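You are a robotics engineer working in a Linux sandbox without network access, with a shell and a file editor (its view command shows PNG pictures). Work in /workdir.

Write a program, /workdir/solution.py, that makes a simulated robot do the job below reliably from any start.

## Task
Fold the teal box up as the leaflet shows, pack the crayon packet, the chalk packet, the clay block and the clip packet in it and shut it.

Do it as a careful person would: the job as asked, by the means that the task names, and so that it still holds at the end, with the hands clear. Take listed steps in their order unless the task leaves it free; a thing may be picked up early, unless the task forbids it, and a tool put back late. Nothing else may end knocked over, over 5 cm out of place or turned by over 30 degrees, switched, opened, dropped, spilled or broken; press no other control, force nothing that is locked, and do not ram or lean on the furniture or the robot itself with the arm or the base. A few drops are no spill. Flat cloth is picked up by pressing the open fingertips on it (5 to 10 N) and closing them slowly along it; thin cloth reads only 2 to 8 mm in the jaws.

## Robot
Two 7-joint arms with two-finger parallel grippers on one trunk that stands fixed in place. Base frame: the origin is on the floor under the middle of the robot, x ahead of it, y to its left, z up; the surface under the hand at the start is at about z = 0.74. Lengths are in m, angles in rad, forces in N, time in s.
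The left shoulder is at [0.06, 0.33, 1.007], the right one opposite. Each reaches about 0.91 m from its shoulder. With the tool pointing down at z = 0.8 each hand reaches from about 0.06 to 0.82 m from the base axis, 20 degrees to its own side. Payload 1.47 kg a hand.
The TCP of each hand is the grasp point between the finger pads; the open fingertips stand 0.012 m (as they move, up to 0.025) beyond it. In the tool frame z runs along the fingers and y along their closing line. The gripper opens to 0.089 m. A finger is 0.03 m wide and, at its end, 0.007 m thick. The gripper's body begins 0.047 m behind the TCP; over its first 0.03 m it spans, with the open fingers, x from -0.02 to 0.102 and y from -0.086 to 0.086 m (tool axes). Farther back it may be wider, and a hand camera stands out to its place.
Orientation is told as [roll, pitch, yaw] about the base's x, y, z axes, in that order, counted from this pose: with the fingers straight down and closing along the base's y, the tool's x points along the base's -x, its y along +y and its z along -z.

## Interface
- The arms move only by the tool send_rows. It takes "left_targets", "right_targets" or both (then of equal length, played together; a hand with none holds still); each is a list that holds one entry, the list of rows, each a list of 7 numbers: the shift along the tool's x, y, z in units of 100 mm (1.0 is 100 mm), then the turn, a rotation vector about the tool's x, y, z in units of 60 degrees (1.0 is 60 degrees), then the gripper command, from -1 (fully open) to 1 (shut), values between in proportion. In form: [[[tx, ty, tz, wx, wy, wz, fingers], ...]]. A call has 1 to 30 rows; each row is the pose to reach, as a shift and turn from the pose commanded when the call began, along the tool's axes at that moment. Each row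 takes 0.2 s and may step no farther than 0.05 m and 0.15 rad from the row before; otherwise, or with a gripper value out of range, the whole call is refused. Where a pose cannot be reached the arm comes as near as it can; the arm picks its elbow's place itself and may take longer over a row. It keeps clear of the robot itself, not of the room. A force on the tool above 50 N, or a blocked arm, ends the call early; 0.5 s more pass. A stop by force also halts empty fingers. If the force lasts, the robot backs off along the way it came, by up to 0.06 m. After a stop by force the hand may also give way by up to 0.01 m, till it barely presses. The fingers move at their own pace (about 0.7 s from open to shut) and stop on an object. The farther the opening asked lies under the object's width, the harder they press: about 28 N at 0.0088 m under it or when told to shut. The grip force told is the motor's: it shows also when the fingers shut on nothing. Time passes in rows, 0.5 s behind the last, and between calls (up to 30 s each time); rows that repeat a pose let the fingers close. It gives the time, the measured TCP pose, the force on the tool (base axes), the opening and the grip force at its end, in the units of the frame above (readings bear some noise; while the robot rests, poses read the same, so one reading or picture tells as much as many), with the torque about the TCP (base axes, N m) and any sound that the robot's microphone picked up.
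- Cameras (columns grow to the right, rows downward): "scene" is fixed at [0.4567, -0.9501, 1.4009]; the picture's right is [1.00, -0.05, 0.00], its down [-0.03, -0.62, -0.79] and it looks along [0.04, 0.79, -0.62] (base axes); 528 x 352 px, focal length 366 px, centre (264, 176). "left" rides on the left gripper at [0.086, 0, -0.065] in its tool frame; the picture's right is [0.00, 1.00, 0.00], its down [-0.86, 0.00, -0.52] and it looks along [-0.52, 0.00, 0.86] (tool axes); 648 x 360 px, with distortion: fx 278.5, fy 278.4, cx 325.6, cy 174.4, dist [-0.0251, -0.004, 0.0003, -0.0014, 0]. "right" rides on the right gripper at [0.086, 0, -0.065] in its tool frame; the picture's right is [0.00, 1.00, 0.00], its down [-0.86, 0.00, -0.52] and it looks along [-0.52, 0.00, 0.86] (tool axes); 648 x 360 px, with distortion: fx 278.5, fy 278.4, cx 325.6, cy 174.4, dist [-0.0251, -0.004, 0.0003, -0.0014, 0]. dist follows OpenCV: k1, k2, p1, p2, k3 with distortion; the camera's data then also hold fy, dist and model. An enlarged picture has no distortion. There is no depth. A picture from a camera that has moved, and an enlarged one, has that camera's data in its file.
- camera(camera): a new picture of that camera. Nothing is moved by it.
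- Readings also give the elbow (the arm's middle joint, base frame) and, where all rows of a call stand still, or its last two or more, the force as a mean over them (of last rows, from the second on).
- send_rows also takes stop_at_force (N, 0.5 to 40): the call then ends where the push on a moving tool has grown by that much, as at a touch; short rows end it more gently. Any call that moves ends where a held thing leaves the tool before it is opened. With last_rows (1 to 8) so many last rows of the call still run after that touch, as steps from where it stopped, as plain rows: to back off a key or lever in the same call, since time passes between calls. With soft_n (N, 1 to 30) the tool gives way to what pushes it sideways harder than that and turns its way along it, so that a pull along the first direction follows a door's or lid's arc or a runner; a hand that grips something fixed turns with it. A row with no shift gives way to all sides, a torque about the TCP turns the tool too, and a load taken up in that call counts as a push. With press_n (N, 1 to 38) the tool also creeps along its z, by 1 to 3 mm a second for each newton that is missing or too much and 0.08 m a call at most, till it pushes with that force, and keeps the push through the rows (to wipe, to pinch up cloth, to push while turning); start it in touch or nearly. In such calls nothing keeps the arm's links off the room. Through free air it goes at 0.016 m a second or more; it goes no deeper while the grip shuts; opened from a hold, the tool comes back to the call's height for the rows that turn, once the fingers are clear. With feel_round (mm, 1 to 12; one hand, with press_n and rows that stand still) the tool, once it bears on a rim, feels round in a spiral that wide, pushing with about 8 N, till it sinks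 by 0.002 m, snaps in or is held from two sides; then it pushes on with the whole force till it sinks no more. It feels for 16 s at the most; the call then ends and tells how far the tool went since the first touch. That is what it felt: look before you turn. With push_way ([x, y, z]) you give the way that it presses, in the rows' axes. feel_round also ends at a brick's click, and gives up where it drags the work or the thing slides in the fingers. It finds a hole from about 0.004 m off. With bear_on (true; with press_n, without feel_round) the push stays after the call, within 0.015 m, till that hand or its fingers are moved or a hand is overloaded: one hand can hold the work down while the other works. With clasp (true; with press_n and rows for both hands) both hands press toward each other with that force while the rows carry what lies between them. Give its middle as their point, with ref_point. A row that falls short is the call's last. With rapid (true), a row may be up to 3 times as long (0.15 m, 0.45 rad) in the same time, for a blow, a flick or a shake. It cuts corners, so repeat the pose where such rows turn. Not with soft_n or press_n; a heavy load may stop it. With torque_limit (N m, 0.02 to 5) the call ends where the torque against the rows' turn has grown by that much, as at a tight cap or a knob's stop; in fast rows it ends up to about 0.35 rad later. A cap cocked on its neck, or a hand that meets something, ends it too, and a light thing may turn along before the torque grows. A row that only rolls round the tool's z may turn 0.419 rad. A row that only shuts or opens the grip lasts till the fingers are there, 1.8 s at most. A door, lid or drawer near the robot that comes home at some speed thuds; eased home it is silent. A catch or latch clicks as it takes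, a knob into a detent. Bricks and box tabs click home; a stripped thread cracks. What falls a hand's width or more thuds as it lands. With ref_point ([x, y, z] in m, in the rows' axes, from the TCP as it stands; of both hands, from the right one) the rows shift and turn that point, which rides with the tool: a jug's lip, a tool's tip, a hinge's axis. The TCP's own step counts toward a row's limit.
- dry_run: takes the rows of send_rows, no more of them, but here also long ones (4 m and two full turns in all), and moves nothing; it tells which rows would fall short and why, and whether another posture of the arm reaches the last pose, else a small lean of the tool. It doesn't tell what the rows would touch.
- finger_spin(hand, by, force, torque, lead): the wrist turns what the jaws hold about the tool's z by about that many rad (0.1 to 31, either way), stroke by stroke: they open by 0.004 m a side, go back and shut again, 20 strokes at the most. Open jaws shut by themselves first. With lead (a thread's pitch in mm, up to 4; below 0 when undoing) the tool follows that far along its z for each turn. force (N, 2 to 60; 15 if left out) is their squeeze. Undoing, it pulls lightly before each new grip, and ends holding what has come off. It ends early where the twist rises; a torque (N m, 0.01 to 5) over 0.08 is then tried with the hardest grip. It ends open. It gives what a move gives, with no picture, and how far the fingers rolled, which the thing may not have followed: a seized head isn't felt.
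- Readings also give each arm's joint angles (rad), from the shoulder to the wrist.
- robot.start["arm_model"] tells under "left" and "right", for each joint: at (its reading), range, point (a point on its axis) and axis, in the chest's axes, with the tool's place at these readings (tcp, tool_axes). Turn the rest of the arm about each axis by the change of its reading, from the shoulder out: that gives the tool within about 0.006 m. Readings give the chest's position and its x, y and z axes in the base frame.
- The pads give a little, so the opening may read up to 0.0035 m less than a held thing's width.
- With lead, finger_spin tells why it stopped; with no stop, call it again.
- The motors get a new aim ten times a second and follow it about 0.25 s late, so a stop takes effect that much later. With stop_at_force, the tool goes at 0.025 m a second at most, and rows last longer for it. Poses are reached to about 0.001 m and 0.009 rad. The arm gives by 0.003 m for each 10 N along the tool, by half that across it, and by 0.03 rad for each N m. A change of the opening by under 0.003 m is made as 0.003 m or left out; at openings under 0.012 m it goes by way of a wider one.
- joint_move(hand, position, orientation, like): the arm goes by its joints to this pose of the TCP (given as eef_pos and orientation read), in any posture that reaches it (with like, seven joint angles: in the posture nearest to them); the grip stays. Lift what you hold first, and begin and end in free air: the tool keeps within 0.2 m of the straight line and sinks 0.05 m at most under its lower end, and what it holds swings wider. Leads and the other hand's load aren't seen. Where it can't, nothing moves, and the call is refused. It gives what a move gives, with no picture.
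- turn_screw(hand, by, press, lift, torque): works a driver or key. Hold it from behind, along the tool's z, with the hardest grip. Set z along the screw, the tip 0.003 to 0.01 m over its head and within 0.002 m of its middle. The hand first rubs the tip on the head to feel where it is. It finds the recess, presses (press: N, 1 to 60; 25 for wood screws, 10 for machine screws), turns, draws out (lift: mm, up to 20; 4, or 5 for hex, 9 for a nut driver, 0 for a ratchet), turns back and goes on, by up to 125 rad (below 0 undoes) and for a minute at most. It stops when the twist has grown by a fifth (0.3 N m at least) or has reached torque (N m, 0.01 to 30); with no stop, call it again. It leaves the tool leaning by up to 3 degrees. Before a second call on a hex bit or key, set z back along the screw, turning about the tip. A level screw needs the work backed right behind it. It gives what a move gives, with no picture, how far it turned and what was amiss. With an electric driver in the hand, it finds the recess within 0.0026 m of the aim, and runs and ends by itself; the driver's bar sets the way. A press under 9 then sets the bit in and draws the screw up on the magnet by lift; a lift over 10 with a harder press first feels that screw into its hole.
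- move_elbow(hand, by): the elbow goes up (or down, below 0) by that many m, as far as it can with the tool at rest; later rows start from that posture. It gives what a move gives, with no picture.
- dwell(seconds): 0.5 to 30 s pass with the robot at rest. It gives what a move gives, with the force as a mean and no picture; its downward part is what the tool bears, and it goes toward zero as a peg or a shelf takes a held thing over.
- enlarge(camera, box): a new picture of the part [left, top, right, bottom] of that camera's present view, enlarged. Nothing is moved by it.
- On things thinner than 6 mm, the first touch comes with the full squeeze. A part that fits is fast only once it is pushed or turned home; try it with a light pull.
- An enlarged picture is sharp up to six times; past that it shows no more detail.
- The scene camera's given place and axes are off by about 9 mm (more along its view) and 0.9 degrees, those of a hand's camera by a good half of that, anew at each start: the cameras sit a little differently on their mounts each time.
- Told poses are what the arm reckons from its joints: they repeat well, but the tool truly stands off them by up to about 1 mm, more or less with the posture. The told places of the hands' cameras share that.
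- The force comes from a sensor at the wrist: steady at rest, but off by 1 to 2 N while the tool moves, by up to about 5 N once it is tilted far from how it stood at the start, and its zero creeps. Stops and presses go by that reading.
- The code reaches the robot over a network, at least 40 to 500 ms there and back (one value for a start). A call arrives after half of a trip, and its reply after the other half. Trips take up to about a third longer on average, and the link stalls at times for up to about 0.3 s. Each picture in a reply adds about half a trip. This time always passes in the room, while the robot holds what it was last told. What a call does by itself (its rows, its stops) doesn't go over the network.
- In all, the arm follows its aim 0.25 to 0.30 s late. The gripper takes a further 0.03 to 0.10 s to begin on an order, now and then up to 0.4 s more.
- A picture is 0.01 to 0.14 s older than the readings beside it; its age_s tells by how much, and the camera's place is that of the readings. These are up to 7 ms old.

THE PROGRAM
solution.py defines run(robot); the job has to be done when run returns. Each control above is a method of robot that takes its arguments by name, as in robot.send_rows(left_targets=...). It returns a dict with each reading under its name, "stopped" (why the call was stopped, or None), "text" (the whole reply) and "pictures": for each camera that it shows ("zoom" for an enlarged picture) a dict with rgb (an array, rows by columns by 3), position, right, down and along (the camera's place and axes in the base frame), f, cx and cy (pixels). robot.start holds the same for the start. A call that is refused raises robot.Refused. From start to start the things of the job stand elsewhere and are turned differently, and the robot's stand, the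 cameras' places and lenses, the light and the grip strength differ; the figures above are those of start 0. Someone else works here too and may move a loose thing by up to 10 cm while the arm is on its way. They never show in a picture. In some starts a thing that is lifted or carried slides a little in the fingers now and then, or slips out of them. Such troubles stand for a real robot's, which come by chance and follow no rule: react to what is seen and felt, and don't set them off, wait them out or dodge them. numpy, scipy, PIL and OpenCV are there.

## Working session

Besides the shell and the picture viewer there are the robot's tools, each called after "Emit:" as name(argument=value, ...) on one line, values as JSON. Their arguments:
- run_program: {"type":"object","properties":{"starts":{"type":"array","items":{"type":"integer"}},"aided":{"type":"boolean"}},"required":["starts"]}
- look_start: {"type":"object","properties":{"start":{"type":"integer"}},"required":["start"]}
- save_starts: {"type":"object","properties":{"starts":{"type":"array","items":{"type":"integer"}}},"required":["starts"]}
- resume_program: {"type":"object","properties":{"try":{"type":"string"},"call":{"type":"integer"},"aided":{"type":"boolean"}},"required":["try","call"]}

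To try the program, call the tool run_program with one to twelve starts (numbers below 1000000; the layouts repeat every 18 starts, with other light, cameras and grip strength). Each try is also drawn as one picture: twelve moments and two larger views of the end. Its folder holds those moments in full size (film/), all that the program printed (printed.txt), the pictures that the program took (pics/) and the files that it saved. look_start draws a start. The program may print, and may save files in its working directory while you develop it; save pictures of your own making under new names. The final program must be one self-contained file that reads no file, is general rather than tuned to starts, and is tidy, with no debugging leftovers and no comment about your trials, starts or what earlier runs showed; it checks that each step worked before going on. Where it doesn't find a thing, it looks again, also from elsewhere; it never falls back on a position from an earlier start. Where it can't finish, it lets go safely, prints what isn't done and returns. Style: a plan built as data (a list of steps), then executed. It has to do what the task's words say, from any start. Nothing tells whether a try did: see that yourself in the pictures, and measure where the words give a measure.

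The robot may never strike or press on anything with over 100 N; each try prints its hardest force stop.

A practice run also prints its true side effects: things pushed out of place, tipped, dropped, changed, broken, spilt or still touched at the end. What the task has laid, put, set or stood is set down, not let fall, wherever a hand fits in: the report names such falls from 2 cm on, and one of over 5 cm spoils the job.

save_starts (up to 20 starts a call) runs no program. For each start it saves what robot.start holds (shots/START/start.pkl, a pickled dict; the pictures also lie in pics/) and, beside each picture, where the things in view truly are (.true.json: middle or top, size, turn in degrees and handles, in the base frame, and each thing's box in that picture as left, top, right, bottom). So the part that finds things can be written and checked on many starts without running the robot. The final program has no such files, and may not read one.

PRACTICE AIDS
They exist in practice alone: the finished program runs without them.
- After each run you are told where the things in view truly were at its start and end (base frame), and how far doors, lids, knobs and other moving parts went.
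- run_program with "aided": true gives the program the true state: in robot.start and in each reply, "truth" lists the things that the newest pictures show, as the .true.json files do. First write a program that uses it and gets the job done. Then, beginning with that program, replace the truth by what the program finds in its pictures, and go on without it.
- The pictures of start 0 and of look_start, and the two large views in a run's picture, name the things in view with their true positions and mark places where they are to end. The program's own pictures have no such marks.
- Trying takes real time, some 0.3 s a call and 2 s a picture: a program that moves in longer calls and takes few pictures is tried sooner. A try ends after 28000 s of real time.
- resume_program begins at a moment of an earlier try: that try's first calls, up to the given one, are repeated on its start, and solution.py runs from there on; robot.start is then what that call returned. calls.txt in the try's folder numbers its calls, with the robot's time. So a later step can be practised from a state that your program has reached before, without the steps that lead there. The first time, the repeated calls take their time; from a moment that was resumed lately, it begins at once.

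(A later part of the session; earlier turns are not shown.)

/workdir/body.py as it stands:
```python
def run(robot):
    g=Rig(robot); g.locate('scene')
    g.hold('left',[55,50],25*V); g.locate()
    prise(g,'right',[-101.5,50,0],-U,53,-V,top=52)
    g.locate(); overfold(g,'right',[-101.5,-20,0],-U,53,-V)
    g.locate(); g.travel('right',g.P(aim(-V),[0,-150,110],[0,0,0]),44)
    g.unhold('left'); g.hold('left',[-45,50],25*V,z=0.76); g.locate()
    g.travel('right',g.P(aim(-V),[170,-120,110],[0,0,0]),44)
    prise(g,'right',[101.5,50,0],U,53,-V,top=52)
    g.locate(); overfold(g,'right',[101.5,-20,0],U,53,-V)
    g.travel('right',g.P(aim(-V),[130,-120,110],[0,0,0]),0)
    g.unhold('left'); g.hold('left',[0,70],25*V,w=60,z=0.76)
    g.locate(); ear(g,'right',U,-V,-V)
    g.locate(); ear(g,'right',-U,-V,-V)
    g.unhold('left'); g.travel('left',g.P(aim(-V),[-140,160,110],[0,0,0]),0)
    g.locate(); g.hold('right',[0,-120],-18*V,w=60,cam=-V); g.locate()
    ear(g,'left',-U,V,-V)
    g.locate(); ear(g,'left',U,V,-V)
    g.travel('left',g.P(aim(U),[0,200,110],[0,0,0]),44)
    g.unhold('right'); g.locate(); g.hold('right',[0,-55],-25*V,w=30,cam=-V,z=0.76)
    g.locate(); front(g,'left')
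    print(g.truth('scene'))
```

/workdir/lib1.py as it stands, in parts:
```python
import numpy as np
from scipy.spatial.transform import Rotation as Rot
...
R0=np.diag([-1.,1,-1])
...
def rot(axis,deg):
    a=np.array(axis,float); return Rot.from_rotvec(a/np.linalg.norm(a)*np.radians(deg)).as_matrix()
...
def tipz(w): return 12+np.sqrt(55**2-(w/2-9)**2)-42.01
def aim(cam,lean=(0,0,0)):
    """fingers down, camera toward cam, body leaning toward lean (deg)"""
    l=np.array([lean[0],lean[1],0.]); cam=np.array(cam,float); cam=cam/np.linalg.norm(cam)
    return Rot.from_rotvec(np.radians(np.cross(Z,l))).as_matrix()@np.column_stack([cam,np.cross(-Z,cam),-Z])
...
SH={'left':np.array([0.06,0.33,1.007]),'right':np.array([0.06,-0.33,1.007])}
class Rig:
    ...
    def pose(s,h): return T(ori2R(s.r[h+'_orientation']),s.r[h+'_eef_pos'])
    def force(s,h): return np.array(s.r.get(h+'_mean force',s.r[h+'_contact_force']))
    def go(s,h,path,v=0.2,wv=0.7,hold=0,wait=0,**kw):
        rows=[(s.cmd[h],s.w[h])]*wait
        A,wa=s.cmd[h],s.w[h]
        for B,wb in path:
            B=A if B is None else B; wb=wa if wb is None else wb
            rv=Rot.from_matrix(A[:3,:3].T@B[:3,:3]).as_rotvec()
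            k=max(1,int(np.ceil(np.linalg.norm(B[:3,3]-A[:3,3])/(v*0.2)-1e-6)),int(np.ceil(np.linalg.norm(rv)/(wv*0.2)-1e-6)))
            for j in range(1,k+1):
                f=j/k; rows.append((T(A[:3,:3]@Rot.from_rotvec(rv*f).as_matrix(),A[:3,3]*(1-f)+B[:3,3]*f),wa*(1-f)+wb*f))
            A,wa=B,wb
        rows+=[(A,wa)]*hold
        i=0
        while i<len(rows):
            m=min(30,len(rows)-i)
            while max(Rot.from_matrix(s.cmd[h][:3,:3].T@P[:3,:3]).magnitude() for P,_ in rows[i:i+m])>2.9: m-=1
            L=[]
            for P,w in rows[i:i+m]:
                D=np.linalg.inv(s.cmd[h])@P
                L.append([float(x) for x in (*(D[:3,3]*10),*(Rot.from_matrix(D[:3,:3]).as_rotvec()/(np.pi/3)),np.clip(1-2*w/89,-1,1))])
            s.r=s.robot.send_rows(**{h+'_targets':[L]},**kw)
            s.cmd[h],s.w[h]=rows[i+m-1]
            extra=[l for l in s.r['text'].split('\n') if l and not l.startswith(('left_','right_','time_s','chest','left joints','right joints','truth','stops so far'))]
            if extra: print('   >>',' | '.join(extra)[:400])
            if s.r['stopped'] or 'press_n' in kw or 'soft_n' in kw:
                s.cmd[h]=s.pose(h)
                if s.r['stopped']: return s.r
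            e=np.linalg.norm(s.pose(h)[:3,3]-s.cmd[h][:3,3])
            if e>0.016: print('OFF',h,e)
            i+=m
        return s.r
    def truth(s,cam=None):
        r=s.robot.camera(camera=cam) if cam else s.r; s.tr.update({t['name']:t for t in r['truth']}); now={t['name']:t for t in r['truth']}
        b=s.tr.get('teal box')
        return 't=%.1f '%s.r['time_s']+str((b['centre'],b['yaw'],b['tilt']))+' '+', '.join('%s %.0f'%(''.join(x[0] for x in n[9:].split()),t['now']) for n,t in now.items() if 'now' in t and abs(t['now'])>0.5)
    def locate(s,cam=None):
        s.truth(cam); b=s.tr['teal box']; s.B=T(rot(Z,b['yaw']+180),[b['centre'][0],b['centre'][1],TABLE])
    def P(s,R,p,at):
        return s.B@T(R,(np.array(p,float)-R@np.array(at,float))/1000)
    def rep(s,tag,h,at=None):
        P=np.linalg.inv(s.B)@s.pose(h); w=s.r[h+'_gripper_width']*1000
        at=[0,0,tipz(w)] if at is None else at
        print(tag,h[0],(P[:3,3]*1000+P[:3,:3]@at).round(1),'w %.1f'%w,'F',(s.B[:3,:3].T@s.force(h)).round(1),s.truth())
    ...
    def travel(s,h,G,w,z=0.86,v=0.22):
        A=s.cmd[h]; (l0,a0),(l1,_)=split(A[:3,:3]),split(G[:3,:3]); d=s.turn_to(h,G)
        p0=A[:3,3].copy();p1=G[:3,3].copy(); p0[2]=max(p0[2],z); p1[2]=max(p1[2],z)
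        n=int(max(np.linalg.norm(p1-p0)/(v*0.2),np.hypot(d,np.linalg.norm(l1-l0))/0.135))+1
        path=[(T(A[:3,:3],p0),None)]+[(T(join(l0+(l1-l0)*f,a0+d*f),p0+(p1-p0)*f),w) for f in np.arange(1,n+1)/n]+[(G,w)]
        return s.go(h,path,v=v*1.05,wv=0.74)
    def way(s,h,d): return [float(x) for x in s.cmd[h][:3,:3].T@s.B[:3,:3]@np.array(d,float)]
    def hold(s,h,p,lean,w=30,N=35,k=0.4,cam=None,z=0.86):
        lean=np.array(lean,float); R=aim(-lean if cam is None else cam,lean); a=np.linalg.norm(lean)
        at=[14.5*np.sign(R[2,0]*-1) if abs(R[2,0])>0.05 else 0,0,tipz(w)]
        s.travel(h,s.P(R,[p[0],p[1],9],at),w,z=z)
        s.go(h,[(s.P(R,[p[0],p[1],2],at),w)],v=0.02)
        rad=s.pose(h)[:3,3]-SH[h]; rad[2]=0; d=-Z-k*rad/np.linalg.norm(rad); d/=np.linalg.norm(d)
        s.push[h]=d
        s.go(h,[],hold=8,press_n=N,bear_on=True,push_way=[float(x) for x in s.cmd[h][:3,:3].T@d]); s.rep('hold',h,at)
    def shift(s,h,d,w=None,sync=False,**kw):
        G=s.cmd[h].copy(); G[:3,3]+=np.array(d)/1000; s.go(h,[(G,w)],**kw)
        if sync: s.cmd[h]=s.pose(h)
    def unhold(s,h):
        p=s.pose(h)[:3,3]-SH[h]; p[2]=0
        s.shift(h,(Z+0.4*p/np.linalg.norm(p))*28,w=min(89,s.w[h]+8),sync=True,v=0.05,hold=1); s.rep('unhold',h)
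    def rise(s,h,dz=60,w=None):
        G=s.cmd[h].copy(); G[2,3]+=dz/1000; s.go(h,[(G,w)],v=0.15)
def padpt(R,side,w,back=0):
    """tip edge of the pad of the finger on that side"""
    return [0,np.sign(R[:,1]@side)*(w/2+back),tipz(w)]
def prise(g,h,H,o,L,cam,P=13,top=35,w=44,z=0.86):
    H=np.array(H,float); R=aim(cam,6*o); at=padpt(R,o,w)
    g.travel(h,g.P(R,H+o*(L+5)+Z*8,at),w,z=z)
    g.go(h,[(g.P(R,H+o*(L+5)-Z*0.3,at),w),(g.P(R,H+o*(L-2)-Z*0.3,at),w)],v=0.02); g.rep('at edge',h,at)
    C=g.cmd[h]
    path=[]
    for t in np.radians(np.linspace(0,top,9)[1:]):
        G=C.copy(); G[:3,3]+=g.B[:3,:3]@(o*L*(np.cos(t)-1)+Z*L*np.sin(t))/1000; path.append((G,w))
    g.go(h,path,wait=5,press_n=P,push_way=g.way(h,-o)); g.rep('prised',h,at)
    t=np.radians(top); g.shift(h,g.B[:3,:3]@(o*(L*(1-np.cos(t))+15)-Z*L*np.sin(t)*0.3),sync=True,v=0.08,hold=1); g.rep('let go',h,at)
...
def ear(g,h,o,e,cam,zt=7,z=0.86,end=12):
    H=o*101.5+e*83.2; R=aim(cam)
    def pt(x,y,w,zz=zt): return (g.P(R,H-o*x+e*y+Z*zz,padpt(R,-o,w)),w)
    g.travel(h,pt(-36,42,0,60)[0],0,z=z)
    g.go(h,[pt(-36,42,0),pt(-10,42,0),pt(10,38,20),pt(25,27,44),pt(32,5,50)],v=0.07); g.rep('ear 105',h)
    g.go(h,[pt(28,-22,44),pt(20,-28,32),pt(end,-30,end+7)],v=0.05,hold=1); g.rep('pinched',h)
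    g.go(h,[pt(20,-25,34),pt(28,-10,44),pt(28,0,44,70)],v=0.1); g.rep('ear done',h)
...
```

View /workdir/runs/030_start9/film.png

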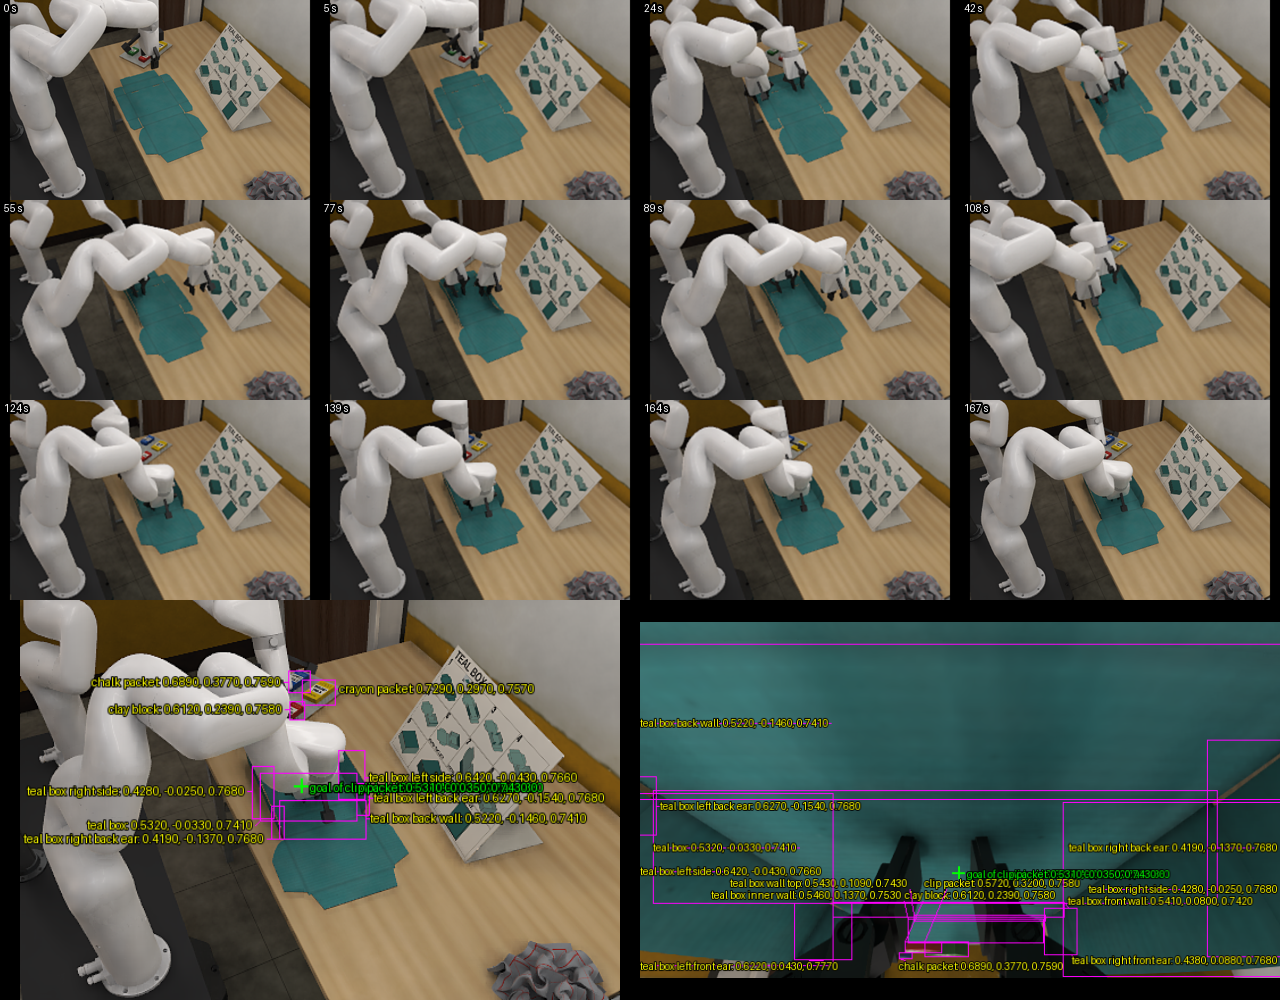

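```bash
cd /workdir; python3 - <<'E'
s=open('lib1.py').read()
i=s.index('def ear')
s=s[:i]+'''def ear(g,h,o,e,z=0.86,top=150,dwell=1,lean=10,zt=27,y=50):
    H=o*101.5+e*83.2+Z*1.5; sg=np.cross(e,-o)[2]; R0=aim(-sg*V,o*lean); a=-R0[:,2]
    def pt(phi,w,zz=zt):
        Q=rot(a,sg*phi); return (g.P(Q@R0,H+a*zz+Q@e*y,[0,0,tipz(0)]),w)
    g.travel(h,pt(-4,36,62)[0],36,z=z)
    g.go(h,[pt(-4,36),pt(-4,0)],v=0.08,hold=3); g.rep('gripped',h)
    g.go(h,[pt(p,0) for p in np.arange(0,top+1,7.5)],hold=1+5*dwell); g.rep('twisted',h)
    g.go(h,[pt(p,0) for p in np.arange(top-7.5,80,-7.5)]+[pt(82,24)],hold=1); g.rep('open',h)
    g.go(h,[pt(82,24,72)],v=0.1); g.rep('ear done',h)
def front(g,h):
    H=np.array([0,86.5,0]); o=V; L=110; w=36
    R=aim(U,6*o); at=padpt(R,o,w)
    g.travel(h,g.P(R,H+o*(L+5)+Z*8,at),w)
    g.go(h,[(g.P(R,H+o*(L+5)-Z*0.6,at),w),(g.P(R,H+o*(L-2)-Z*0.6,at),w)],v=0.02); g.rep('at edge',h,at)
    C=g.cmd[h]; path=[]
    for z in (1.5,3,5,8,12,16,20,24,28,32,36):
        G=C.copy(); G[:3,3]+=g.B[:3,:3]@(-o*0.0085*z*z+Z*z)/1000; path.append((G,w))
    g.go(h,path,wait=7,press_n=15,push_way=g.way(h,-o)); g.rep('up',h,at)
    g.shift(h,g.B[:3,:3]@(o*32-Z*20),sync=True,v=0.08,hold=1); g.rep('let go',h,at)
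    g.locate()
    R=aim(U,15*o); at=padpt(R,o,w)
    def pt(v,z): return (g.P(R,[0,v,z],at),w)
    g.go(h,[pt(203,3),pt(192,3),pt(186,10),pt(177,18),pt(165,25),pt(151,31)],v=0.06,hold=1); g.rep('curled',h,at)
    def held(th,l,w=0,r=31):
        t=np.radians(th); R=aim(U,l*o); m=np.radians((90-l+th)/2)
        p=H+Z*1.5+53.1*(o*np.cos(t)+Z*np.sin(t))+7*(o*np.cos(m)+Z*np.sin(m))-R[:,2]*(r-7)
        return (g.P(R,p,[0,0,tipz(0)]),w)
    g.go(h,[held(0,15,24),held(0,15,12),held(0,15)],hold=3); g.rep('gripped',h)
    for a in(0,30,60):
        g.go(h,[held(t,15-t/6) for t in np.linspace(a,a+30,5)],v=0.08,hold=1); g.rep('lifted',h)
    g.go(h,[held(t,0) for t in (80,70,60,52)]+[held(52,0,30)],v=0.08,hold=1); g.rep('back',h)
    g.go(h,[held(52,0,30,75)],v=0.1); g.rep('off',h)
def roll(g,h):
    def pt(v,z,w,l):
        R=aim(U,l*V); return (g.P(R,[0,v,z],padpt(R,-V,w)),w)
    g.go(h,[pt(160,115,0,25),pt(150,62,0,25)],v=0.12)
    for a in((125,62,0,25),(105,68,0,25),(85,70,0,28),(70,72,0,30),(68,72,45,30),(50,67,45,30),(47,57,45,22),(46,47,45,15),(48,36,42,10),(53,26,36,5),(61,20,28,0),(69,16,20,0),(77,15,11,0),(81,15,4,0)):
        g.go(h,[pt(*a)],v=0.05,hold=1); g.rep(('roll',a),h)
    g.go(h,[pt(68,15,30,0),pt(68,80,30,0)],v=0.08,hold=1); g.rep('rolled',h)
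'''
s=s.replace("""    for t in np.radians(np.linspace(0,top,9)[1:]):""","""    for t in np.radians([1.5,3.5,6,9,13,17,22,27,32,37,top]):""").replace("g.go(h,path,wait=5,press_n=P","g.go(h,path,wait=7,press_n=P").replace("P=13,top=35","P=14,top=42")
s=s.replace("""                if s.r['stopped']: return s.r""","""                if s.r['stopped']:
                    if 'held thing' not in s.r['stopped']: return s.r
                    k=int(re.search(r'row (\\d+)',s.r['text']).group(1)); print('   (going on after row',k,')')
                    rest=rows[i+k-1:]; s.w[h]=rest[0][1]
                    return s.go(h,rest,v=0.24,wv=0.74,**kw)""").replace("import numpy as np","import re\nimport numpy as np")
open('lib1.py','w').write(s)
E
grep -n "" runs/030_start9/calls.txt | sed -n 20,34p | cut -c1-150
cat > tail.py <<'E'
    g.travel('right',g.P(aim(-V),[130,-120,110],[0,0,0]),36)
    g.unhold('left'); g.hold('left',[0,95],25*V,w=60,z=0.76)
    g.locate(); ear(g,'right',U,-V)
    g.locate(); ear(g,'right',-U,-V)
    g.travel('right',g.P(aim(-V),[0,-150,110],[0,0,0]),60)
    g.unhold('left'); g.travel('left',g.P(aim(V),[-110,150,110],[0,0,0]),36)
    g.locate(); g.hold('right',[0,-120],-18*V,w=60,cam=-V); g.locate()
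    ear(g,'left',-U,V)
    g.locate(); ear(g,'left',U,V)
    g.travel('left',g.P(aim(U),[0,200,110],[0,0,0]),36)
    g.unhold('right'); g.locate(); g.hold('right',[0,-55],-25*V,w=30,cam=-V,z=0.76)
    g.locate(); front(g,'left')
    g.locate(); roll(g,'left')
    print(g.truth('scene'))
E
sed -n '1,10p' body.py | sed 's/,top=52//' > head.py; cat lib1.py head.py tail.py > solution.py; python3 mock.py 9 | grep -E "MOCK|==|Error|line"
```

```text
20:20 57.3 s send_rows
21:21 58.9 s send_rows
22:22 62.1 s send_rows
23:23 63.5 s send_rows
24:24 67.9 s send_rows
25:25 76.5 s dwell
26:26 79.3 s send_rows
27:27 81.1 s send_rows
28:28 83.2 s send_rows
29:29 84.6 s send_rows
30:30 85.6 s send_rows
31:31 87.8 s send_rows
32:32 89.2 s send_rows
33:33 91.8 s send_rows
34:34 93.8 s send_rows
   MOCK call 6 t=17 {'hands': 14.385}
   MOCK call 24 t=67 {'hands': 18.189}
   MOCK call 26 t=78 {'hands': 18.189}
   MOCK call 40 t=116 {'hands': -8.221}
   MOCK call 41 t=118 {'hands': -8.221}
== start 9 calls 92 t 214
```

```bash
cd /workdir; sed -i "s/g.hold('left',\[0,95\],25\*V,w=60/g.hold('left',[0,122],25*V,w=60/" tail.py; cat lib1.py head.py tail.py > solution.py; python3 mock.py 9 | grep -E "MOCK|==|Error|line"
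printf "def run(robot):\n    g=Rig(robot); g.locate('right'); g.w['left']=30; g.w['right']=30\n" > res.py; cat lib1.py res.py tail.py > solution.py
```

```text
   MOCK call 6 t=17 {'hands': 14.385}
   MOCK call 24 t=67 {'hands': 18.189}
   MOCK call 26 t=78 {'hands': 18.189}
   MOCK call 40 t=116 {'hands': 4.752}
   MOCK call 41 t=119 {'hands': 5.141}
== start 9 calls 92 t 215
```

```bash
cd /workdir; sed -i "s/g.hold('left',\[0,122\],25\*V,w=60/g.hold('left',[20,122],30*V,w=60/" tail.py; cat lib1.py head.py tail.py > solution.py; python3 mock.py 9 | grep -E "MOCK|==|Error|line"; cat lib1.py res.py tail.py > solution.py
```

```text
   MOCK call 6 t=17 {'hands': 14.385}
   MOCK call 24 t=67 {'hands': 18.189}
   MOCK call 26 t=78 {'hands': 18.189}
== start 9 calls 92 t 215
```

Emit:
resume_program(try="030_start9", call=26, aided=true)

```text
start 9: the program ran to its end; ended at 229 s after 67 calls; force stops 1, the hardest at 50 N; side effects: art box is still touched; picture: runs/031_start9/film.png
truly, at the start (base frame, m): teal box middle [0.515, -0.069, 0.741], turned 179.0 degrees; crayon packet middle [0.727, 0.292, 0.757], turned 118.0 degrees; teal box inside top [0.515, -0.071, 0.743], turned 179.0 degrees; chalk packet middle [0.686, 0.371, 0.759], turned 118.0 degrees; clay block middle [0.612, 0.231, 0.758], turned 118.0 degrees; clip packet middle [0.57, 0.311, 0.758], turned 118.0 degrees; teal box back wall middle [0.512, -0.182, 0.741], turned to -0.0 degrees (shut 90.0, open 0.0); teal box right side middle [0.387, -0.066, 0.741], turned to 0.0 degrees (shut 90.0, open 0.0); teal box right back ear middle [0.384, -0.178, 0.741], turned to 0.0 degrees (shut 90.0, open 0.0); teal box front wall middle [0.518, 0.044, 0.741],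 turned to -0.0 degrees (shut 90.0, open 0.0); teal box left side middle [0.643, -0.072, 0.741], turned to 0.0 degrees (shut 90.0, open 0.0); teal box left back ear middle [0.64, -0.185, 0.741], turned to 0.0 degrees (shut 90.0, open 0.0); teal box wall top middle [0.519, 0.074, 0.741], turned to -0.0 degrees (shut 90.0, open 0.0); order board middle [0.649, 0.301, 0.744], turned 118.0 degrees; teal box right front ear middle [0.39, 0.047, 0.741], turned to -0.0 degrees (shut 90.0, open 0.0); teal box lid middle [0.509, -0.29, 0.741], turned to 0.0 degrees (shut 90.0, open 0.0)
truly, at the end (base frame, m): teal box middle [0.51, -0.125, 0.741], turned 178.0 degrees; crayon packet middle [0.727, 0.292, 0.757], turned 118.0 degrees; teal box inside top [0.51, -0.127, 0.743], turned 178.0 degrees; chalk packet middle [0.686, 0.371, 0.759], turned 118.0 degrees; clay block middle [0.612, 0.231, 0.758], turned 118.0 degrees; clip packet middle [0.57, 0.311, 0.758], turned 118.0 degrees; teal box right front ear middle [0.435, -0.035, 0.773], turned to 80.2 degrees (shut 90.0, open 0.0); teal box left side middle [0.616, -0.129, 0.768], turned to 80.2 degrees (shut 90.0, open 0.0); teal box right side middle [0.404, -0.122, 0.768], turned to 79.1 degrees (shut 90.0, open 0.0); teal box left front ear middle [0.591, -0.04, 0.773], turned to 80.1 degrees (shut 90.0, open 0.0); teal box front wall middle [0.514, -0.012, 0.741], turned to -0.0 degrees (shut 90.0, open 0.0); teal box right back ear middle [0.429, -0.211, 0.773], turned to 80.7 degrees (shut 90.0, open 0.0); teal box left back ear middle [0.585, -0.217, 0.773], turned to 79.8 degrees (shut 90.0, open 0.0); teal box back wall middle [0.506, -0.239, 0.741], turned to 0.0 degrees (shut 90.0, open 0.0); teal box wall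 top middle [0.515, 0.018, 0.742], turned to 0.8 degrees (shut 90.0, open 0.0); teal box inner wall middle [0.516, 0.047, 0.742], turned to 1.0 degrees (shut 90.0, open 0.0)
truly, parts that move: teal box back wall turns from 90 (shut) to 0 (open) degrees: -0 at the start, -0.5 to 0.1 on the way, 0 at the end; teal box right side turns from 90 (shut) to 0 (open) degrees: 0 at the start, 0 to 143.7 on the way, 79.1 at the end; teal box right back ear turns from 90 (shut) to 0 (open) degrees: 0 at the start, -20.8 to 151.2 on the way, 80.7 at the end; teal box front wall turns from 90 (shut) to 0 (open) degrees: -0 at the start, -0.1 to 0.5 on the way, -0 at the end; teal box left side turns from 90 (shut) to 0 (open) degrees: 0 at the start, 0 to 137.9 on the way, 80.2 at the end; teal box left back ear turns from 90 (shut) to 0 (open) degrees: 0 at the start, -6.7 to 149.8 on the way, 79.8 at the end; teal box wall top turns from 90 (shut) to 0 (open) degrees: -0 at the start, -0 to 1.2 on the way, 0.8 at the end; teal box right front ear turns from 90 (shut) to 0 (open) degrees: -0 at the start, -20.9 to 150.3 on the way, 80.2 at the end
1, rfe 80, lfe 80, ls 80, rs 79, rbe 81, lbe 80
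('roll', (105, 68, 0, 25)) l [  0.  105.   67.9] w 0.0 F [ 0.1  0.4 -0.2] t=212.8 ([0.51, -0.125, 0.741], 178.0, 0) wt 1, rfe 80, lfe 80, iw 1, ls 80, rs 79, rbe 81, lbe 80
('roll', (85, 70, 0, 28)) l [-0.6 85.2 70. ] w 0.0 F [0.2 0.8 0.1] t=214.0 ([0.51, -0.125, 0.741], 178.0, 0) rfe 80, lfe 80, wt 1, ls 80, rs 79, iw 1, rbe 81, lbe 80
('roll', (70, 72, 0, 30)) l [ 0.2 69.5 71.4] w 0.0 F [0.3 0.5 0.2] t=215.2 ([0.51, -0.125, 0.741], 178.0, 0) rfe 80, lfe 80, ls 80, rs 79, wt 1, rbe 81, lbe 80, iw 1
('roll', (68, 72, 45, 30)) l [ 0.1 87.2 60.2] w 45.1 F [0.2 0.9 0. ] t=216.8 ([0.51, -0.125, 0.741], 178.0, 0) wt 1, rfe 80, lfe 80, ls 80, rs 79, iw 1, rbe 81, lbe 80
('roll', (50, 67, 45, 30)) l [-0.4 69.7 55.5] w 45.1 F [0.6 0.8 0.3] t=218.0 ([0.51, -0.125, 0.741], 178.0, 0) rfe 80, lfe 80, wt 1, ls 80, rs 79, iw 1, rbe 81, lbe 80
('roll', (47, 57, 45, 22)) l [-0.2 67.6 48.2] w 45.1 F [ 0.1  0.4 -0.5] t=219.2 ([0.51, -0.125, 0.741], 178.0, 0) rfe 80, lfe 80, wt 1, ls 80, rs 79, iw 1, rbe 81, lbe 80
('roll', (46, 47, 45, 15)) l [-0.4 68.1 39.9] w 44.8 F [ 0.6  1.3 -2.3] t=220.2 ([0.51, -0.126, 0.741], 178.0, 0) rfe 80, lfe 80, wt 1, ls 80, rs 79, iw 1, rbe 81, lbe 80
('roll', (48, 36, 42, 10)) l [ 0.  68.4 32.8] w 42.0 F [-0.2  0.4 -0.1] t=221.2 ([0.51, -0.125, 0.741], 178.0, 0) rfe 80, lfe 80, wt 1, ls 80, rs 79, iw 1, rbe 81, lbe 80
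('roll', (53, 26, 36, 5)) l [-0.4 71.2 24.8] w 36.0 F [-0.3  0.6  0. ] t=222.2 ([0.51, -0.125, 0.741], 178.0, 0) rfe 80, lfe 80, wt 1, ls 80, rs 79, iw 1, rbe 81, lbe 80
('roll', (61, 20, 28, 0)) l [-0.2 74.8 20.5] w 28.0 F [ 0.1  0.5 -0.2] t=223.2 ([0.51, -0.125, 0.741], 178.0, 0) rfe 80, lfe 80, wt 1, ls 80, rs 79, iw 1, rbe 81, lbe 80
('roll', (69, 16, 20, 0)) l [-0.4 78.9 15.6] w 19.9 F [-0.   0.5 -0.4] t=224.2 ([0.51, -0.125, 0.741], 178.0, 0) wt 1, rfe 80, lfe 80, iw 1, ls 80, rs 79, rbe 81, lbe 80
('roll', (77, 15, 11, 0)) l [-0.2 81.9 14.9] w 11.2 F [-0.   0.5 -0.7] t=225.2 ([0.51, -0.125, 0.741], 178.0, 0) wt 1, rfe 80, lfe 80, iw 1, ls 80, rs 79, rbe 81, lbe 80
('roll', (81, 15, 4, 0)) l [ 0.2 83.  15.2] w 3.8 F [-0.   0.5 -0.4] t=226.4 ([0.51, -0.125, 0.741], 178.0, 0) wt 1, rfe 80, lfe 80, iw 1, ls 80, rs 79, rbe 81, lbe 80
rolled l [-0.1 82.4 81. ] w 30.1 F [-0.4  0.4  0.2] t=228.8 ([0.51, -0.125, 0.741], 178.0, 0) rfe 80, ls 80, rs 79, lfe 80, rbe 81, lbe 80, wt 1, iw 1
t=228.8 ([0.51, -0.125, 0.741], 178.0, 0) rfe 80, ls 80, rs 79, lfe 80, rbe 81, lbe 80, wt 1, iw 1
```

```bash
cd /workdir; cut -c1-200 runs/031_start9/printed.txt | head -48; sed -n '60,80p' runs/031_start9/calls.txt
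```

```text
OFF left 0.02294370469778728
unhold l [-39.5  35.5  15.3] w 37.4 F [0.1 0.7 0. ] t=83.4 ([0.513, -0.07, 0.741], 179.0, 0) rs 85, lbe -1, rfe -8, ls 81, lfe -1
hold l [ 18.9 121.7   1.9] w 63.3 F [-1.6  1.9 30.4] t=88.3 ([0.513, -0.07, 0.741], 179.0, 0) wt 1, lbe -1, lfe -1, rfe -8, ls 81, rs 85
gripped r [ 110.1 -133.9   28.5] w 2.8 F [0.4 0.1 0.2] t=98.3 ([0.513, -0.07, 0.742], 179.0, 0) lbe -4, wt 1, lfe -1, rfe -8, ls 80
twisted r [ 82.4 -41.3  33.9] w 2.8 F [ 0.7 -3.   2. ] t=104.3 ([0.513, -0.07, 0.742], 179.0, 0) lbe 150, wt 1, ls 81, lfe -1, rfe -8, rs 85
open r [ 58.1 -90.   36.7] w 24.1 F [0.1 0.3 0.2] t=107.1 ([0.513, -0.07, 0.742], 179.0, 0) lbe 80, wt 1, lfe -1, ls 81, rfe -8
ear done r [ 64.8 -89.8  80.5] w 24.1 F [ 0.1 -0.1 -0.1] t=109.1 ([0.513, -0.07, 0.742], 179.0, 0) wt 1, lbe 80, lfe -1, ls 81, rfe -8, rs 85
gripped r [-109.8 -132.6   28. ] w 3.2 F [2.5 0.2 0.2] t=116.4 ([0.513, -0.07, 0.742], 178.0, 0) rbe -4, wt 1, lfe -1, rfe -8, rs 79, ls 81
twisted r [-81.7 -38.4  32.5] w 3.2 F [ 2.9  3.5 -1.8] t=122.5 ([0.513, -0.07, 0.742], 178.0, 0) rbe 151, wt 1, rs 79, lfe -1, rfe -8, ls 81, lbe 80
open r [-57.8 -90.1  37.2] w 24.1 F [-0.   0.2 -0.1] t=125.3 ([0.513, -0.07, 0.742], 178.0, 0) rbe 81, wt 1, lfe -1, rs 79, rfe -8, lbe 80, ls 81
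ear done r [-65.6 -89.3  81.1] w 24.1 F [ 0.2 -0.1  0.2] t=126.5 ([0.513, -0.07, 0.742], 178.0, 0) wt 1, rbe 81, lfe -1, rs 79, rfe -8, ls 81, lbe 80
OFF left 0.023786691750048543
unhold l [ 22.2 108.6  16. ] w 67.5 F [ 0.6  0.4 -0.1] t=131.8 ([0.513, -0.07, 0.742], 178.0, 0) wt 1, lfe -1, rbe 81, lbe 80, rfe -8, ls 81
hold r [  -0.4 -119.5    2. ] w 63.3 F [-4.5  2.2 33. ] t=144.3 ([0.513, -0.07, 0.741], 178.0, 0) rbe 81, lbe 80, rfe -8, rs 79, ls 81, wt 1
gripped l [-110.1  133.8   27.8] w 2.8 F [0.2 2.1 0.5] t=148.5 ([0.513, -0.071, 0.742], 178.0, 0) rfe -4, rbe 81, lbe 80, wt 1, rs 80, ls 81
twisted l [-81.4  36.4  33.3] w 3.2 F [ 3.3 -6.5 -2.3] t=154.5 ([0.513, -0.071, 0.741], 178.0, 0) rfe 150, rs 78, rbe 81, lbe 80, wt 1, ls 81
open l [-58.1  90.7  36.7] w 24.1 F [-0.   0.4 -0.1] t=157.3 ([0.513, -0.071, 0.741], 178.0, 0) rfe 81, rbe 81, lbe 80, wt 1, rs 79, l 1, ls 81
ear done l [-64.4  90.4  80.7] w 24.1 F [0.3 0.3 0.1] t=159.3 ([0.513, -0.071, 0.741], 178.0, 0) rfe 81, rbe 81, lbe 80, l 1, rs 79, wt 1, ls 81
gripped l [109.8 133.8  27.9] w 2.8 F [-0.6  2.5 -0.2] t=165.9 ([0.514, -0.071, 0.742], 178.0, 0) lfe -4, rbe 81, lbe 80, l 1, wt 1, ls 80, rs 79
twisted l [82.1 41.  32.8] w 3.2 F [-0.5  3.4  0.9] t=172.0 ([0.514, -0.071, 0.741], 178.0, 0) lfe 150, ls 80, rbe 81, lbe 80, l 1, wt 1, rs 79
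open l [57.8 90.4 36.4] w 24.1 F [ 0.1  0.7 -0.1] t=174.8 ([0.514, -0.071, 0.741], 178.0, 0) lfe 81, rbe 81, lbe 80, wt 1, ls 80, l 1, rfe 81
ear done l [65.3 90.8 81.1] w 24.1 F [ 0.1  0.4 -0.5] t=176.0 ([0.514, -0.071, 0.741], 178.0, 0) lfe 81, rbe 81, lbe 80, l 1, ls 80, wt 1, rs 79
OFF right 0.02143008144822573
unhold r [   3.6 -104.9   16. ] w 68.3 F [-0.   0.2  0.4] t=179.2 ([0.514, -0.071, 0.742], 178.0, 0) lbe 80, rbe 81, wt 1, ls 80, rs 79, lfe 81
   >> stopped in row 8 (right hand): the force on the tool passed its limit at 50 N (the readings are from after the stop); the commanded pose is now the measured one
hold r [  0.3 -56.2   3.9] w 30.4 F [-4.3  0.6 32.7] t=184.5 ([0.514, -0.071, 0.742], 178.0, 0) rbe 81, lbe 80, rs 79, ls 80, wt 1, lfe 80, rfe 81
at edge l [  1.6 196.6   0.9] w 36.7 F [-0.5  4.3  4.9] t=187.5 ([0.514, -0.071, 0.741], 178.0, 0) wt 1, rbe 81, lbe 80, rs 79, lfe 80, ls 80, rfe 81
up l [  1.3 121.   34.7] w 36.0 F [0.3 0.2 0. ] t=191.7 ([0.511, -0.107, 0.741], 178.0, 0) wt 1, iw 1, lfe 80, rfe 80, rbe 81, lbe 80, rs 79, ls 80
let go l [  0.2 153.7  14.9] w 36.0 F [ 0.6  0.5 -0.2] t=193.1 ([0.511, -0.107, 0.741], 178.0, 0) iw 1, wt 1, rbe 81, lbe 80, rs 79, ls 80, lfe 80, rfe 80
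curled l [ -0.2 151.1  31.2] w 36.0 F [ 0.2  1.  -0.1] t=196.7 ([0.51, -0.126, 0.741], 178.0, 0) iw 1, wt 1, ls 80, rs 79, rfe 80, lfe 80, lbe 80, rbe 81
gripped l [ -0.4 151.5  28.7] w 0.0 F [ 0.3  0.8 -0.2] t=199.1 ([0.51, -0.126, 0.741], 178.0, 0) iw 1, wt 1, ls 80, rs 79, lfe 80, rfe 80, lbe 80, rbe 81
lifted l [ -0.5 141.1  57.4] w 0.0 F [0.1 0.5 0. ] t=200.9 ([0.51, -0.126, 0.741], 178.0, 0) iw 1, wt 1, ls 80, rs 79, lfe 80, rfe 80, lbe 80, rbe 81
lifted l [ -0.7 117.1  78.7] w 0.0 F [-0.3  0.3 -0.5] t=202.7 ([0.51, -0.126, 0.741], 178.0, 0) wt 1, iw 1, ls 80, rs 79, rfe 80, lfe 80, lbe 80, rbe 81
lifted l [-0.2 85.9 85.3] w 0.0 F [-0.   0.8  0.1] t=204.6 ([0.51, -0.126, 0.741], 178.0, 0) ls 80, rs 79, rfe 80, lfe 80, wt 1, lbe 80, rbe 81, iw 1
back l [ -0.6 121.5  73.3] w 30.1 F [ 0.   0.2 -0.2] t=206.8 ([0.51, -0.126, 0.741], 178.0, 0) wt 1, iw 1, ls 80, rs 79, rfe 80, lfe 80, lbe 80, rbe 81
off l [ -0.8 121.7 117.2] w 30.1 F [ 0.1  0.6 -0.4] t=208.0 ([0.51, -0.126, 0.741], 178.0, 0) ls 80, rs 79, lfe 80, rfe 80, rbe 81, lbe 80, wt 1, iw 1
('roll', (125, 62, 0, 25)) l [ -0.5 125.2  61.8] w 0.0 F [0.3 1.1 0. ] t=211.4 ([0.51, -0.125, 0.741], 178.0, 0) wt 1, iw 1, rfe 80, lfe 80, ls 80, rs 79, rbe 81, lbe 80
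('roll', (105, 68, 0, 25)) l [  0.  105.   67.9] w 0.0 F [ 0.1  0.4 -0.2] t=212.8 ([0.51, -0.125, 0.741], 178.0, 0) wt 1, rfe 80, lfe 80, iw 1, ls 80, rs 79, rbe 81, lbe 80
('roll', (85, 70, 0, 28)) l [-0.6 85.2 70. ] w 0.0 F [0.2 0.8 0.1] t=214.0 ([0.51, -0.125, 0.741], 178.0, 0) rfe 80, lfe 80, wt 1, ls 80, rs 79, iw 1, rbe 81, lbe 80
('roll', (70, 72, 0, 30)) l [ 0.2 69.5 71.4] w 0.0 F [0.3 0.5 0.2] t=215.2 ([0.51, -0.125, 0.741], 178.0, 0) rfe 80, lfe 80, ls 80, rs 79, wt 1, rbe 81, lbe 80, iw 1
('roll', (68, 72, 45, 30)) l [ 0.1 87.2 60.2] w 45.1 F [0.2 0.9 0. ] t=216.8 ([0.51, -0.125, 0.741], 178.0, 0) wt 1, rfe 80, lfe 80, ls 80, rs 79, iw 1, rbe 81, lbe 80
('roll', (50, 67, 45, 30)) l [-0.4 69.7 55.5] w 45.1 F [0.6 0.8 0.3] t=218.0 ([0.51, -0.125, 0.741], 178.0, 0) rfe 80, lfe 80, wt 1, ls 80, rs 79, iw 1, rbe 81, lbe 80
('roll', (47, 57, 45, 22)) l [-0.2 67.6 48.2] w 45.1 F [ 0.1  0.4 -0.5] t=219.2 ([0.51, -0.125, 0.741], 178.0, 0) rfe 80, lfe 80, wt 1, ls 80, rs 79, iw 1, rbe 81, lbe 80
('roll', (46, 47, 45, 15)) l [-0.4 68.1 39.9] w 44.8 F [ 0.6  1.3 -2.3] t=220.2 ([0.51, -0.126, 0.741], 178.0, 0) rfe 80, lfe 80, wt 1, ls 80, rs 79, iw 1, rbe 81, lbe 80
('roll', (48, 36, 42, 10)) l [ 0.  68.4 32.8] w 42.0 F [-0.2  0.4 -0.1] t=221.2 ([0.51, -0.125, 0.741], 178.0, 0) rfe 80, lfe 80, wt 1, ls 80, rs 79, iw 1, rbe 81, lbe 80
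('roll', (53, 26, 36, 5)) l [-0.4 71.2 24.8] w 36.0 F [-0.3  0.6  0. ] t=222.2 ([0.51, -0.125, 0.741], 178.0, 0) rfe 80, lfe 80, wt 1, ls 80, rs 79, iw 1, rbe 81, lbe 80
('roll', (61, 20, 28, 0)) l [-0.2 74.8 20.5] w 28.0 F [ 0.1  0.5 -0.2] t=223.2 ([0.51, -0.125, 0.741], 178.0, 0) rfe 80, lfe 80, wt 1, ls 80, rs 79, iw 1, rbe 81, lbe 80
('roll', (69, 16, 20, 0)) l [-0.4 78.9 15.6] w 19.9 F [-0.   0.5 -0.4] t=224.2 ([0.51, -0.125, 0.741], 178.0, 0) wt 1, rfe 80, lfe 80, iw 1, ls 80, rs 79, rbe 81, lbe 80
60 176.0 s send_rows
61 177.6 s send_rows
62 179.2 s send_rows
63 180.6 s send_rows
64 181.6 s send_rows
65 184.5 s send_rows
66 185.9 s send_rows
67 187.5 s send_rows
68 191.7 s send_rows
69 193.1 s send_rows
70 196.7 s send_rows
71 199.1 s send_rows
72 200.9 s send_rows
73 202.7 s send_rows
74 204.6 s send_rows
75 206.8 s send_rows
76 208.0 s send_rows
77 210.0 s send_rows
78 211.4 s send_rows
79 212.8 s send_rows
80 214.0 s send_rows
```

```bash
cd /workdir; for r in 006 007 008 009 010 011 012 013 014 015 016 017 018 019 020 021 022; do echo "=== $r: $(grep -c bear_on runs/${r}_*/solution.py)"; done; for r in 006 007 008 ; do echo "=== $r"; sed -n '/^def run/,$p' runs/${r}_*/solution.py | cut -c1-200; cut -c1-200 runs/${r}_*/printed.txt | head -14; done
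```

```text
=== 006: 1
=== 007: 0
=== 008: 1
=== 009: 0
=== 010: 0
=== 011: 0
=== 012: 1
=== 013: 1
=== 014: 1
=== 015: 1
=== 016: 1
=== 017: 1
=== 018: 1
=== 019: 1
=== 020: 1
=== 021: 1
=== 022: 1
=== 006
def run(robot):
    g=Rig(robot); tr=g.truth(); B=boxframe(tr); Bi=np.linalg.inv(B)
    def rep(tag,h,at):
        P=Bi@g.pose(h); print(tag,h,(P[:3,3]+P[:3,:3]@at)*1000,'F',B[:3,:3].T@g.force(h))
    tip=np.array([0,0,tipz(0)])
    RL=down(90,(20,25))
    RR=down(-90,(-6,0))
    # right at yaw -90: tool y -> +u ; outer finger is at -y
    pad=np.array([0,-0.0445,tipz(0.089)])
    g.go(left=[(tool(B,RL,[60,50,120],tip),0)],right=[(tool(B,RR,[-162,0,120],pad),0.089)])
    g.go(left=[(tool(B,RL,[60,50,15],tip),0)],right=[(tool(B,RR,[-162,0,10],pad),0.089)],hold=2)
    rep('above','left',tip);rep('above','right',pad)
    g.go(left=[(tool(B,RL,[60,50,-5],tip),0)],stop_at_force=3,v=0.01); print(g.r['text'])
    rep('touch','left',tip)
    g.go(left=[(None,0)],hold=6,press_n=15,bear_on=True); print(g.r['text'])
    rep('press','left',tip)
    g.go(right=[(tool(B,RR,[-162,0,-5],pad),None)],stop_at_force=2,v=0.01)
    rep('touch','right',pad)
    P=Bi@g.pose('right'); z=(P[:3,3]+P[:3,:3]@pad)[2]*1000+0.8
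    g.go(right=[(tool(B,RR,[-162,0,z],pad),None)],hold=2)
    rep('lift','right',pad)
    g.go(right=[(tool(B,RR,[-145,0,z],pad),None)],stop_at_force=3,v=0.005)
    rep('edge','right',pad)
    P=Bi@g.pose('right'); u0=(P[:3,3]+P[:3,:3]@pad)[0]*1000
    g.truth()
    for a in (3,6,10,20,30,45,60,75,90):
        A=np.radians(a); r=-101.5-u0-0.5
        g.go(right=[(tool(B,RR,[-101.5-r*np.cos(A),0,z+r*np.sin(A)*(1 if a<35 else 0.8)],pad),None)],hold=2,v=0.03)
        rep(a,'right',pad); rep(a,'left',tip); g.truth()
    g.go(right=[(tool(B,RR,[-155,0,45],pad),None)],hold=2,v=0.03)
    g.truth(); robot.dwell(seconds=10); g.truth()
 ([0.507, -0.209, 0.741], -177.0, 0) {}
above left [59.9162 49.4747 15.4316] F [ 0.3891 -0.6012 -0.29  ]
above right [-162.4611   -0.6811   10.7754] F [-0.1782  0.2296  0.1   ]
stopped: stopped in row 6 (left hand): the force on the tool changed by as much as was asked; the commanded pose now lies on the row's line, as far along as the tool got
time_s: 8.7
left_eef_pos: [0.5716, -0.1463, 0.7698]
left_orientation: [0.37, 0.428, 1.703]
left_contact_force: [0.2, -0.7, 1.4]
left_torque: [0.08, 0.04, -0.06]
left_gripper_width: 0.0
left_grip_force: 22.4
left_joint angles: [0.326, 1.157, 0.511, 1.011, 0.106, 1.068, -1.016]
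left_elbow: [0.323, 0.2141, 1.0829]
right_eef_pos: [0.3878, -0.2158, 0.7672]
=== 007
def run(robot):
    g=Rig(robot); tr=g.truth(); B=boxframe(tr); Bi=np.linalg.inv(B)
    def at(h,a):
        P=Bi@g.pose(h); return (P[:3,3]+P[:3,:3]@a)*1000
    def rep(tag,h,a):
        print(tag,h,at(h,a).round(1),'F',(B[:3,:3].T@g.force(h)).round(2))
    tip=np.array([0,0,tipz(0)])
    RL=down(90,(20,25))
    RR=down(-90,(0,0))
    pad=np.array([0,0.006,tipz(0)])
    g.go(left=[(tool(B,RL,[60,50,120],tip),0)],right=[(tool(B,RR,[-162,0,120],pad),0)])
    g.go(left=[(tool(B,RL,[60,50,15],tip),0)],right=[(tool(B,RR,[-162,0,10],pad),0)],hold=2)
    print(g.r.keys()); 
    g.go(left=[(tool(B,RL,[60,50,-5],tip),0)],stop_at_force=3,v=0.01)
    p=at('left',tip)
    g.go(left=[(tool(B,RL,p-[0,0,5],tip),0)],hold=2,v=0.01)
    rep('press','left',tip)
    g.go(right=[(tool(B,RR,[-162,0,-5],pad),None)],stop_at_force=2,v=0.01)
    rep('touch','right',pad)
    z=at('right',pad)[2]
    for u in np.arange(-158,-151.9,1.0):
        g.go(right=[(tool(B,RR,[u,0,z],pad),None)],hold=2,v=0.01)
        rep(u,'right',pad)
        if (B[:3,:3].T@g.force('right'))[0]<-5: break
    u0=u
    rep('left','left',tip)
    cam=None if 'truth' in g.r else 'scene'
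    g.truth(cam)
    for a in (1,2,4,6,10,20,30,45,60,75,90):
        A=np.radians(a); r=-101.5-u0
        g.go(right=[(tool(B,RR,[-101.5-r*np.cos(A),0,z+r*np.sin(A)*(1 if a<35 else 0.8)],pad),None)],hold=2,v=0.03)
        rep(a,'right',pad); g.truth(cam)
    g.go(right=[(tool(B,RR,[-155,0,45],pad),None)],hold=2,v=0.03)
    g.truth(); robot.dwell(seconds=10); g.truth()
 ([0.507, -0.209, 0.741], -177.0, 0) {}
dict_keys(['stopped', 'text', 'time_s', 'left_eef_pos', 'left_orientation', 'left_contact_force', 'left_mean force', 'left_torque', 'left_gripper_width', 'left_grip_force', 'left_joint angles', 'left_
stopped: stopped in row 6 (left hand): the force on the too
OFF left 0.004242898245640787 []
press left [59.7 49.7  8.3] F [-1.55  1.15  5.84]
stopped: stopped in row 7 (right hand): the force on the to
touch right [-163.     0.1    0.2] F [-0.11 -0.09  0.1 ]
-158.0 right [-157.5   -0.9    0.1] F [-0.15 -0.06  0.07]
-157.0 right [-156.4   -0.2    0.1] F [-0.37 -0.15  0.19]
-156.0 right [-155.7   -0.6    0.2] F [-0.25 -0.15  0.08]
-155.0 right [-154.9   -1.1    0.1] F [-0.67 -0.04  0.01]
-154.0 right [-153.8   -0.8    0. ] F [-1.76 -0.79  0.52]
-153.0 right [-152.9   -0.4    0.2] F [-2.2  -0.7   0.75]
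-152.0 right [-152.4   -0.9    0.2] F [-2.12 -0.15  0.13]
=== 008
def run(robot):
    g=X(robot); g.setup()
    tip=np.array([0,0,tipz(0)])
    RL=down(90,(20,25))
    RR=down(-90,(0,0))
    pad=np.array([0,0.006,tipz(0)])
    g.go(left=[(tool(g.B,RL,[60,50,120],tip),0)],right=[(tool(g.B,RR,[-162,0,120],pad),0)])
    g.go(left=[(tool(g.B,RL,[60,50,12],tip),0)],right=[(tool(g.B,RR,[-162,0,10],pad),0)])
    g.go(left=[(None,0)],hold=10,press_n=30,bear_on=True,push_way=g.way('left',[0,0,-1]))
    g.rep('press','left',tip)
    for name,R,a,w,N in (('outer',down(-90),pad,0,5),('narrow',down(0),np.array([-0.016,0,tipz(0)]),0,5),('pad',down(-90,(-3,0)),np.array([0,-0.0445,tipz(.089)]),.089,5)):
        print('==',name)
        g.to('right',R,[[-160,0,25],[-160,0,5]],a,w)
        g.to('right',R,[[-160,0,-5]],a,stop_at_force=2,v=0.01)
        g.rep('touch','right',a)
        z=g.at('right',a)[2]
        g.go(right=[(None,None)],hold=8,press_n=N,push_way=g.way('right',[1,0,0]))
        g.rep('push','right',a)
        p=g.at('right',a)
        g.to('right',R,[p+[0,0,8]],a,v=0.005,press_n=N,push_way=g.way('right',[1,0,0]))
        g.rep('lift','right',a)
        g.rep('left','left',tip)
        if g.tr['teal box right side']['now']>5: break
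        g.to('right',R,[g.at('right',a)+[0,0,20]],a)
 ([0.507, -0.209, 0.741], -177.0, 0) {}
press left [61.5 47.3  7.9] F [-6.18  6.18 23.09] t=7.6 ([0.508, -0.21, 0.741], -177.0, 0) {}
== outer
stopped: stopped in row 5 (right hand): the force on the to
touch right [-160.5    0.4    0.2] F [-0.9   0.05  1.6 ] t=10.4 ([0.508, -0.211, 0.741], -177.0, 0) {}
push right [-152.4   -0.7    0.1] F [-2.3  -0.19  1.53] t=12.8 ([0.509, -0.211, 0.741], -177.0, 0) {}
lift right [-151.4   -0.8    6.8] F [-4.08 -1.39 -1.3 ] t=15.0 ([0.51, -0.211, 0.741], -177.0, 0) {'right side': 6.5}
left left [63.  46.6  7.7] F [-6.09  6.03 29.7 ] t=15.0 ([0.51, -0.211, 0.741], -177.0, 0) {'right side': 6.5}
```

```bash
cd /workdir; python3 - <<'E'
s=open('lib1.py').read()
i=s.index('    def hold(');j=s.index('    def shift(')
s=s[:i]+'''    def hold(s,h,p,lean,w=30,N=30,k=0.4,cam=None,z=0.86):
        lean=np.array(lean,float); R=aim(-lean if cam is None else cam,lean); a=np.linalg.norm(lean)
        at=[14.5*np.sign(R[2,0]*-1) if abs(R[2,0])>0.05 else 0,0,tipz(w)]
        s.travel(h,s.P(R,[p[0],p[1],9],at),w,z=z); s.push[h]=s.cmd[h].copy()
        s.go(h,[(s.P(R,[p[0],p[1],3],at),w)],v=0.03)
        rad=s.pose(h)[:3,3]-SH[h]; rad[2]=0; d=-Z-k*rad/np.linalg.norm(rad)
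        s.shift(h,8*d,v=0.02,hold=2); s.rep('hold',h,at); f=s.force(h)[2]
        s.shift(h,np.clip(8*(N/max(f,1)-1),0,12)*d,v=0.02,hold=2); s.rep('hold',h,at)
'''+s[j:]
i=s.index('    def unhold(');j=s.index('    def rise(')
s=s[:i]+'''    def unhold(s,h):
        s.rep('held',h); s.go(h,[(s.push[h],None)],v=0.06); s.rep('unhold',h)
'''+s[j:]
s=s.replace("if e>0.016:","if e>0.025:")
open('lib1.py','w').write(s)
E
printf "def run(robot):\n    g=Rig(robot); g.locate('right'); g.w['left']=36; g.w['right']=68\n" > res.py; tail -4 tail.py > t2.py; sed -i "s/g.unhold('right'); //" t2.py; echo "    g.unhold('right')" >> t2.py; cat lib1.py res.py t2.py > solution.py; tail -7 solution.py
```

```text
def run(robot):
    g=Rig(robot); g.locate('right'); g.w['left']=36; g.w['right']=68
    g.locate(); g.hold('right',[0,-55],-25*V,w=30,cam=-V,z=0.76)
    g.locate(); front(g,'left')
    g.locate(); roll(g,'left')
    print(g.truth('scene'))
    g.unhold('right')
```

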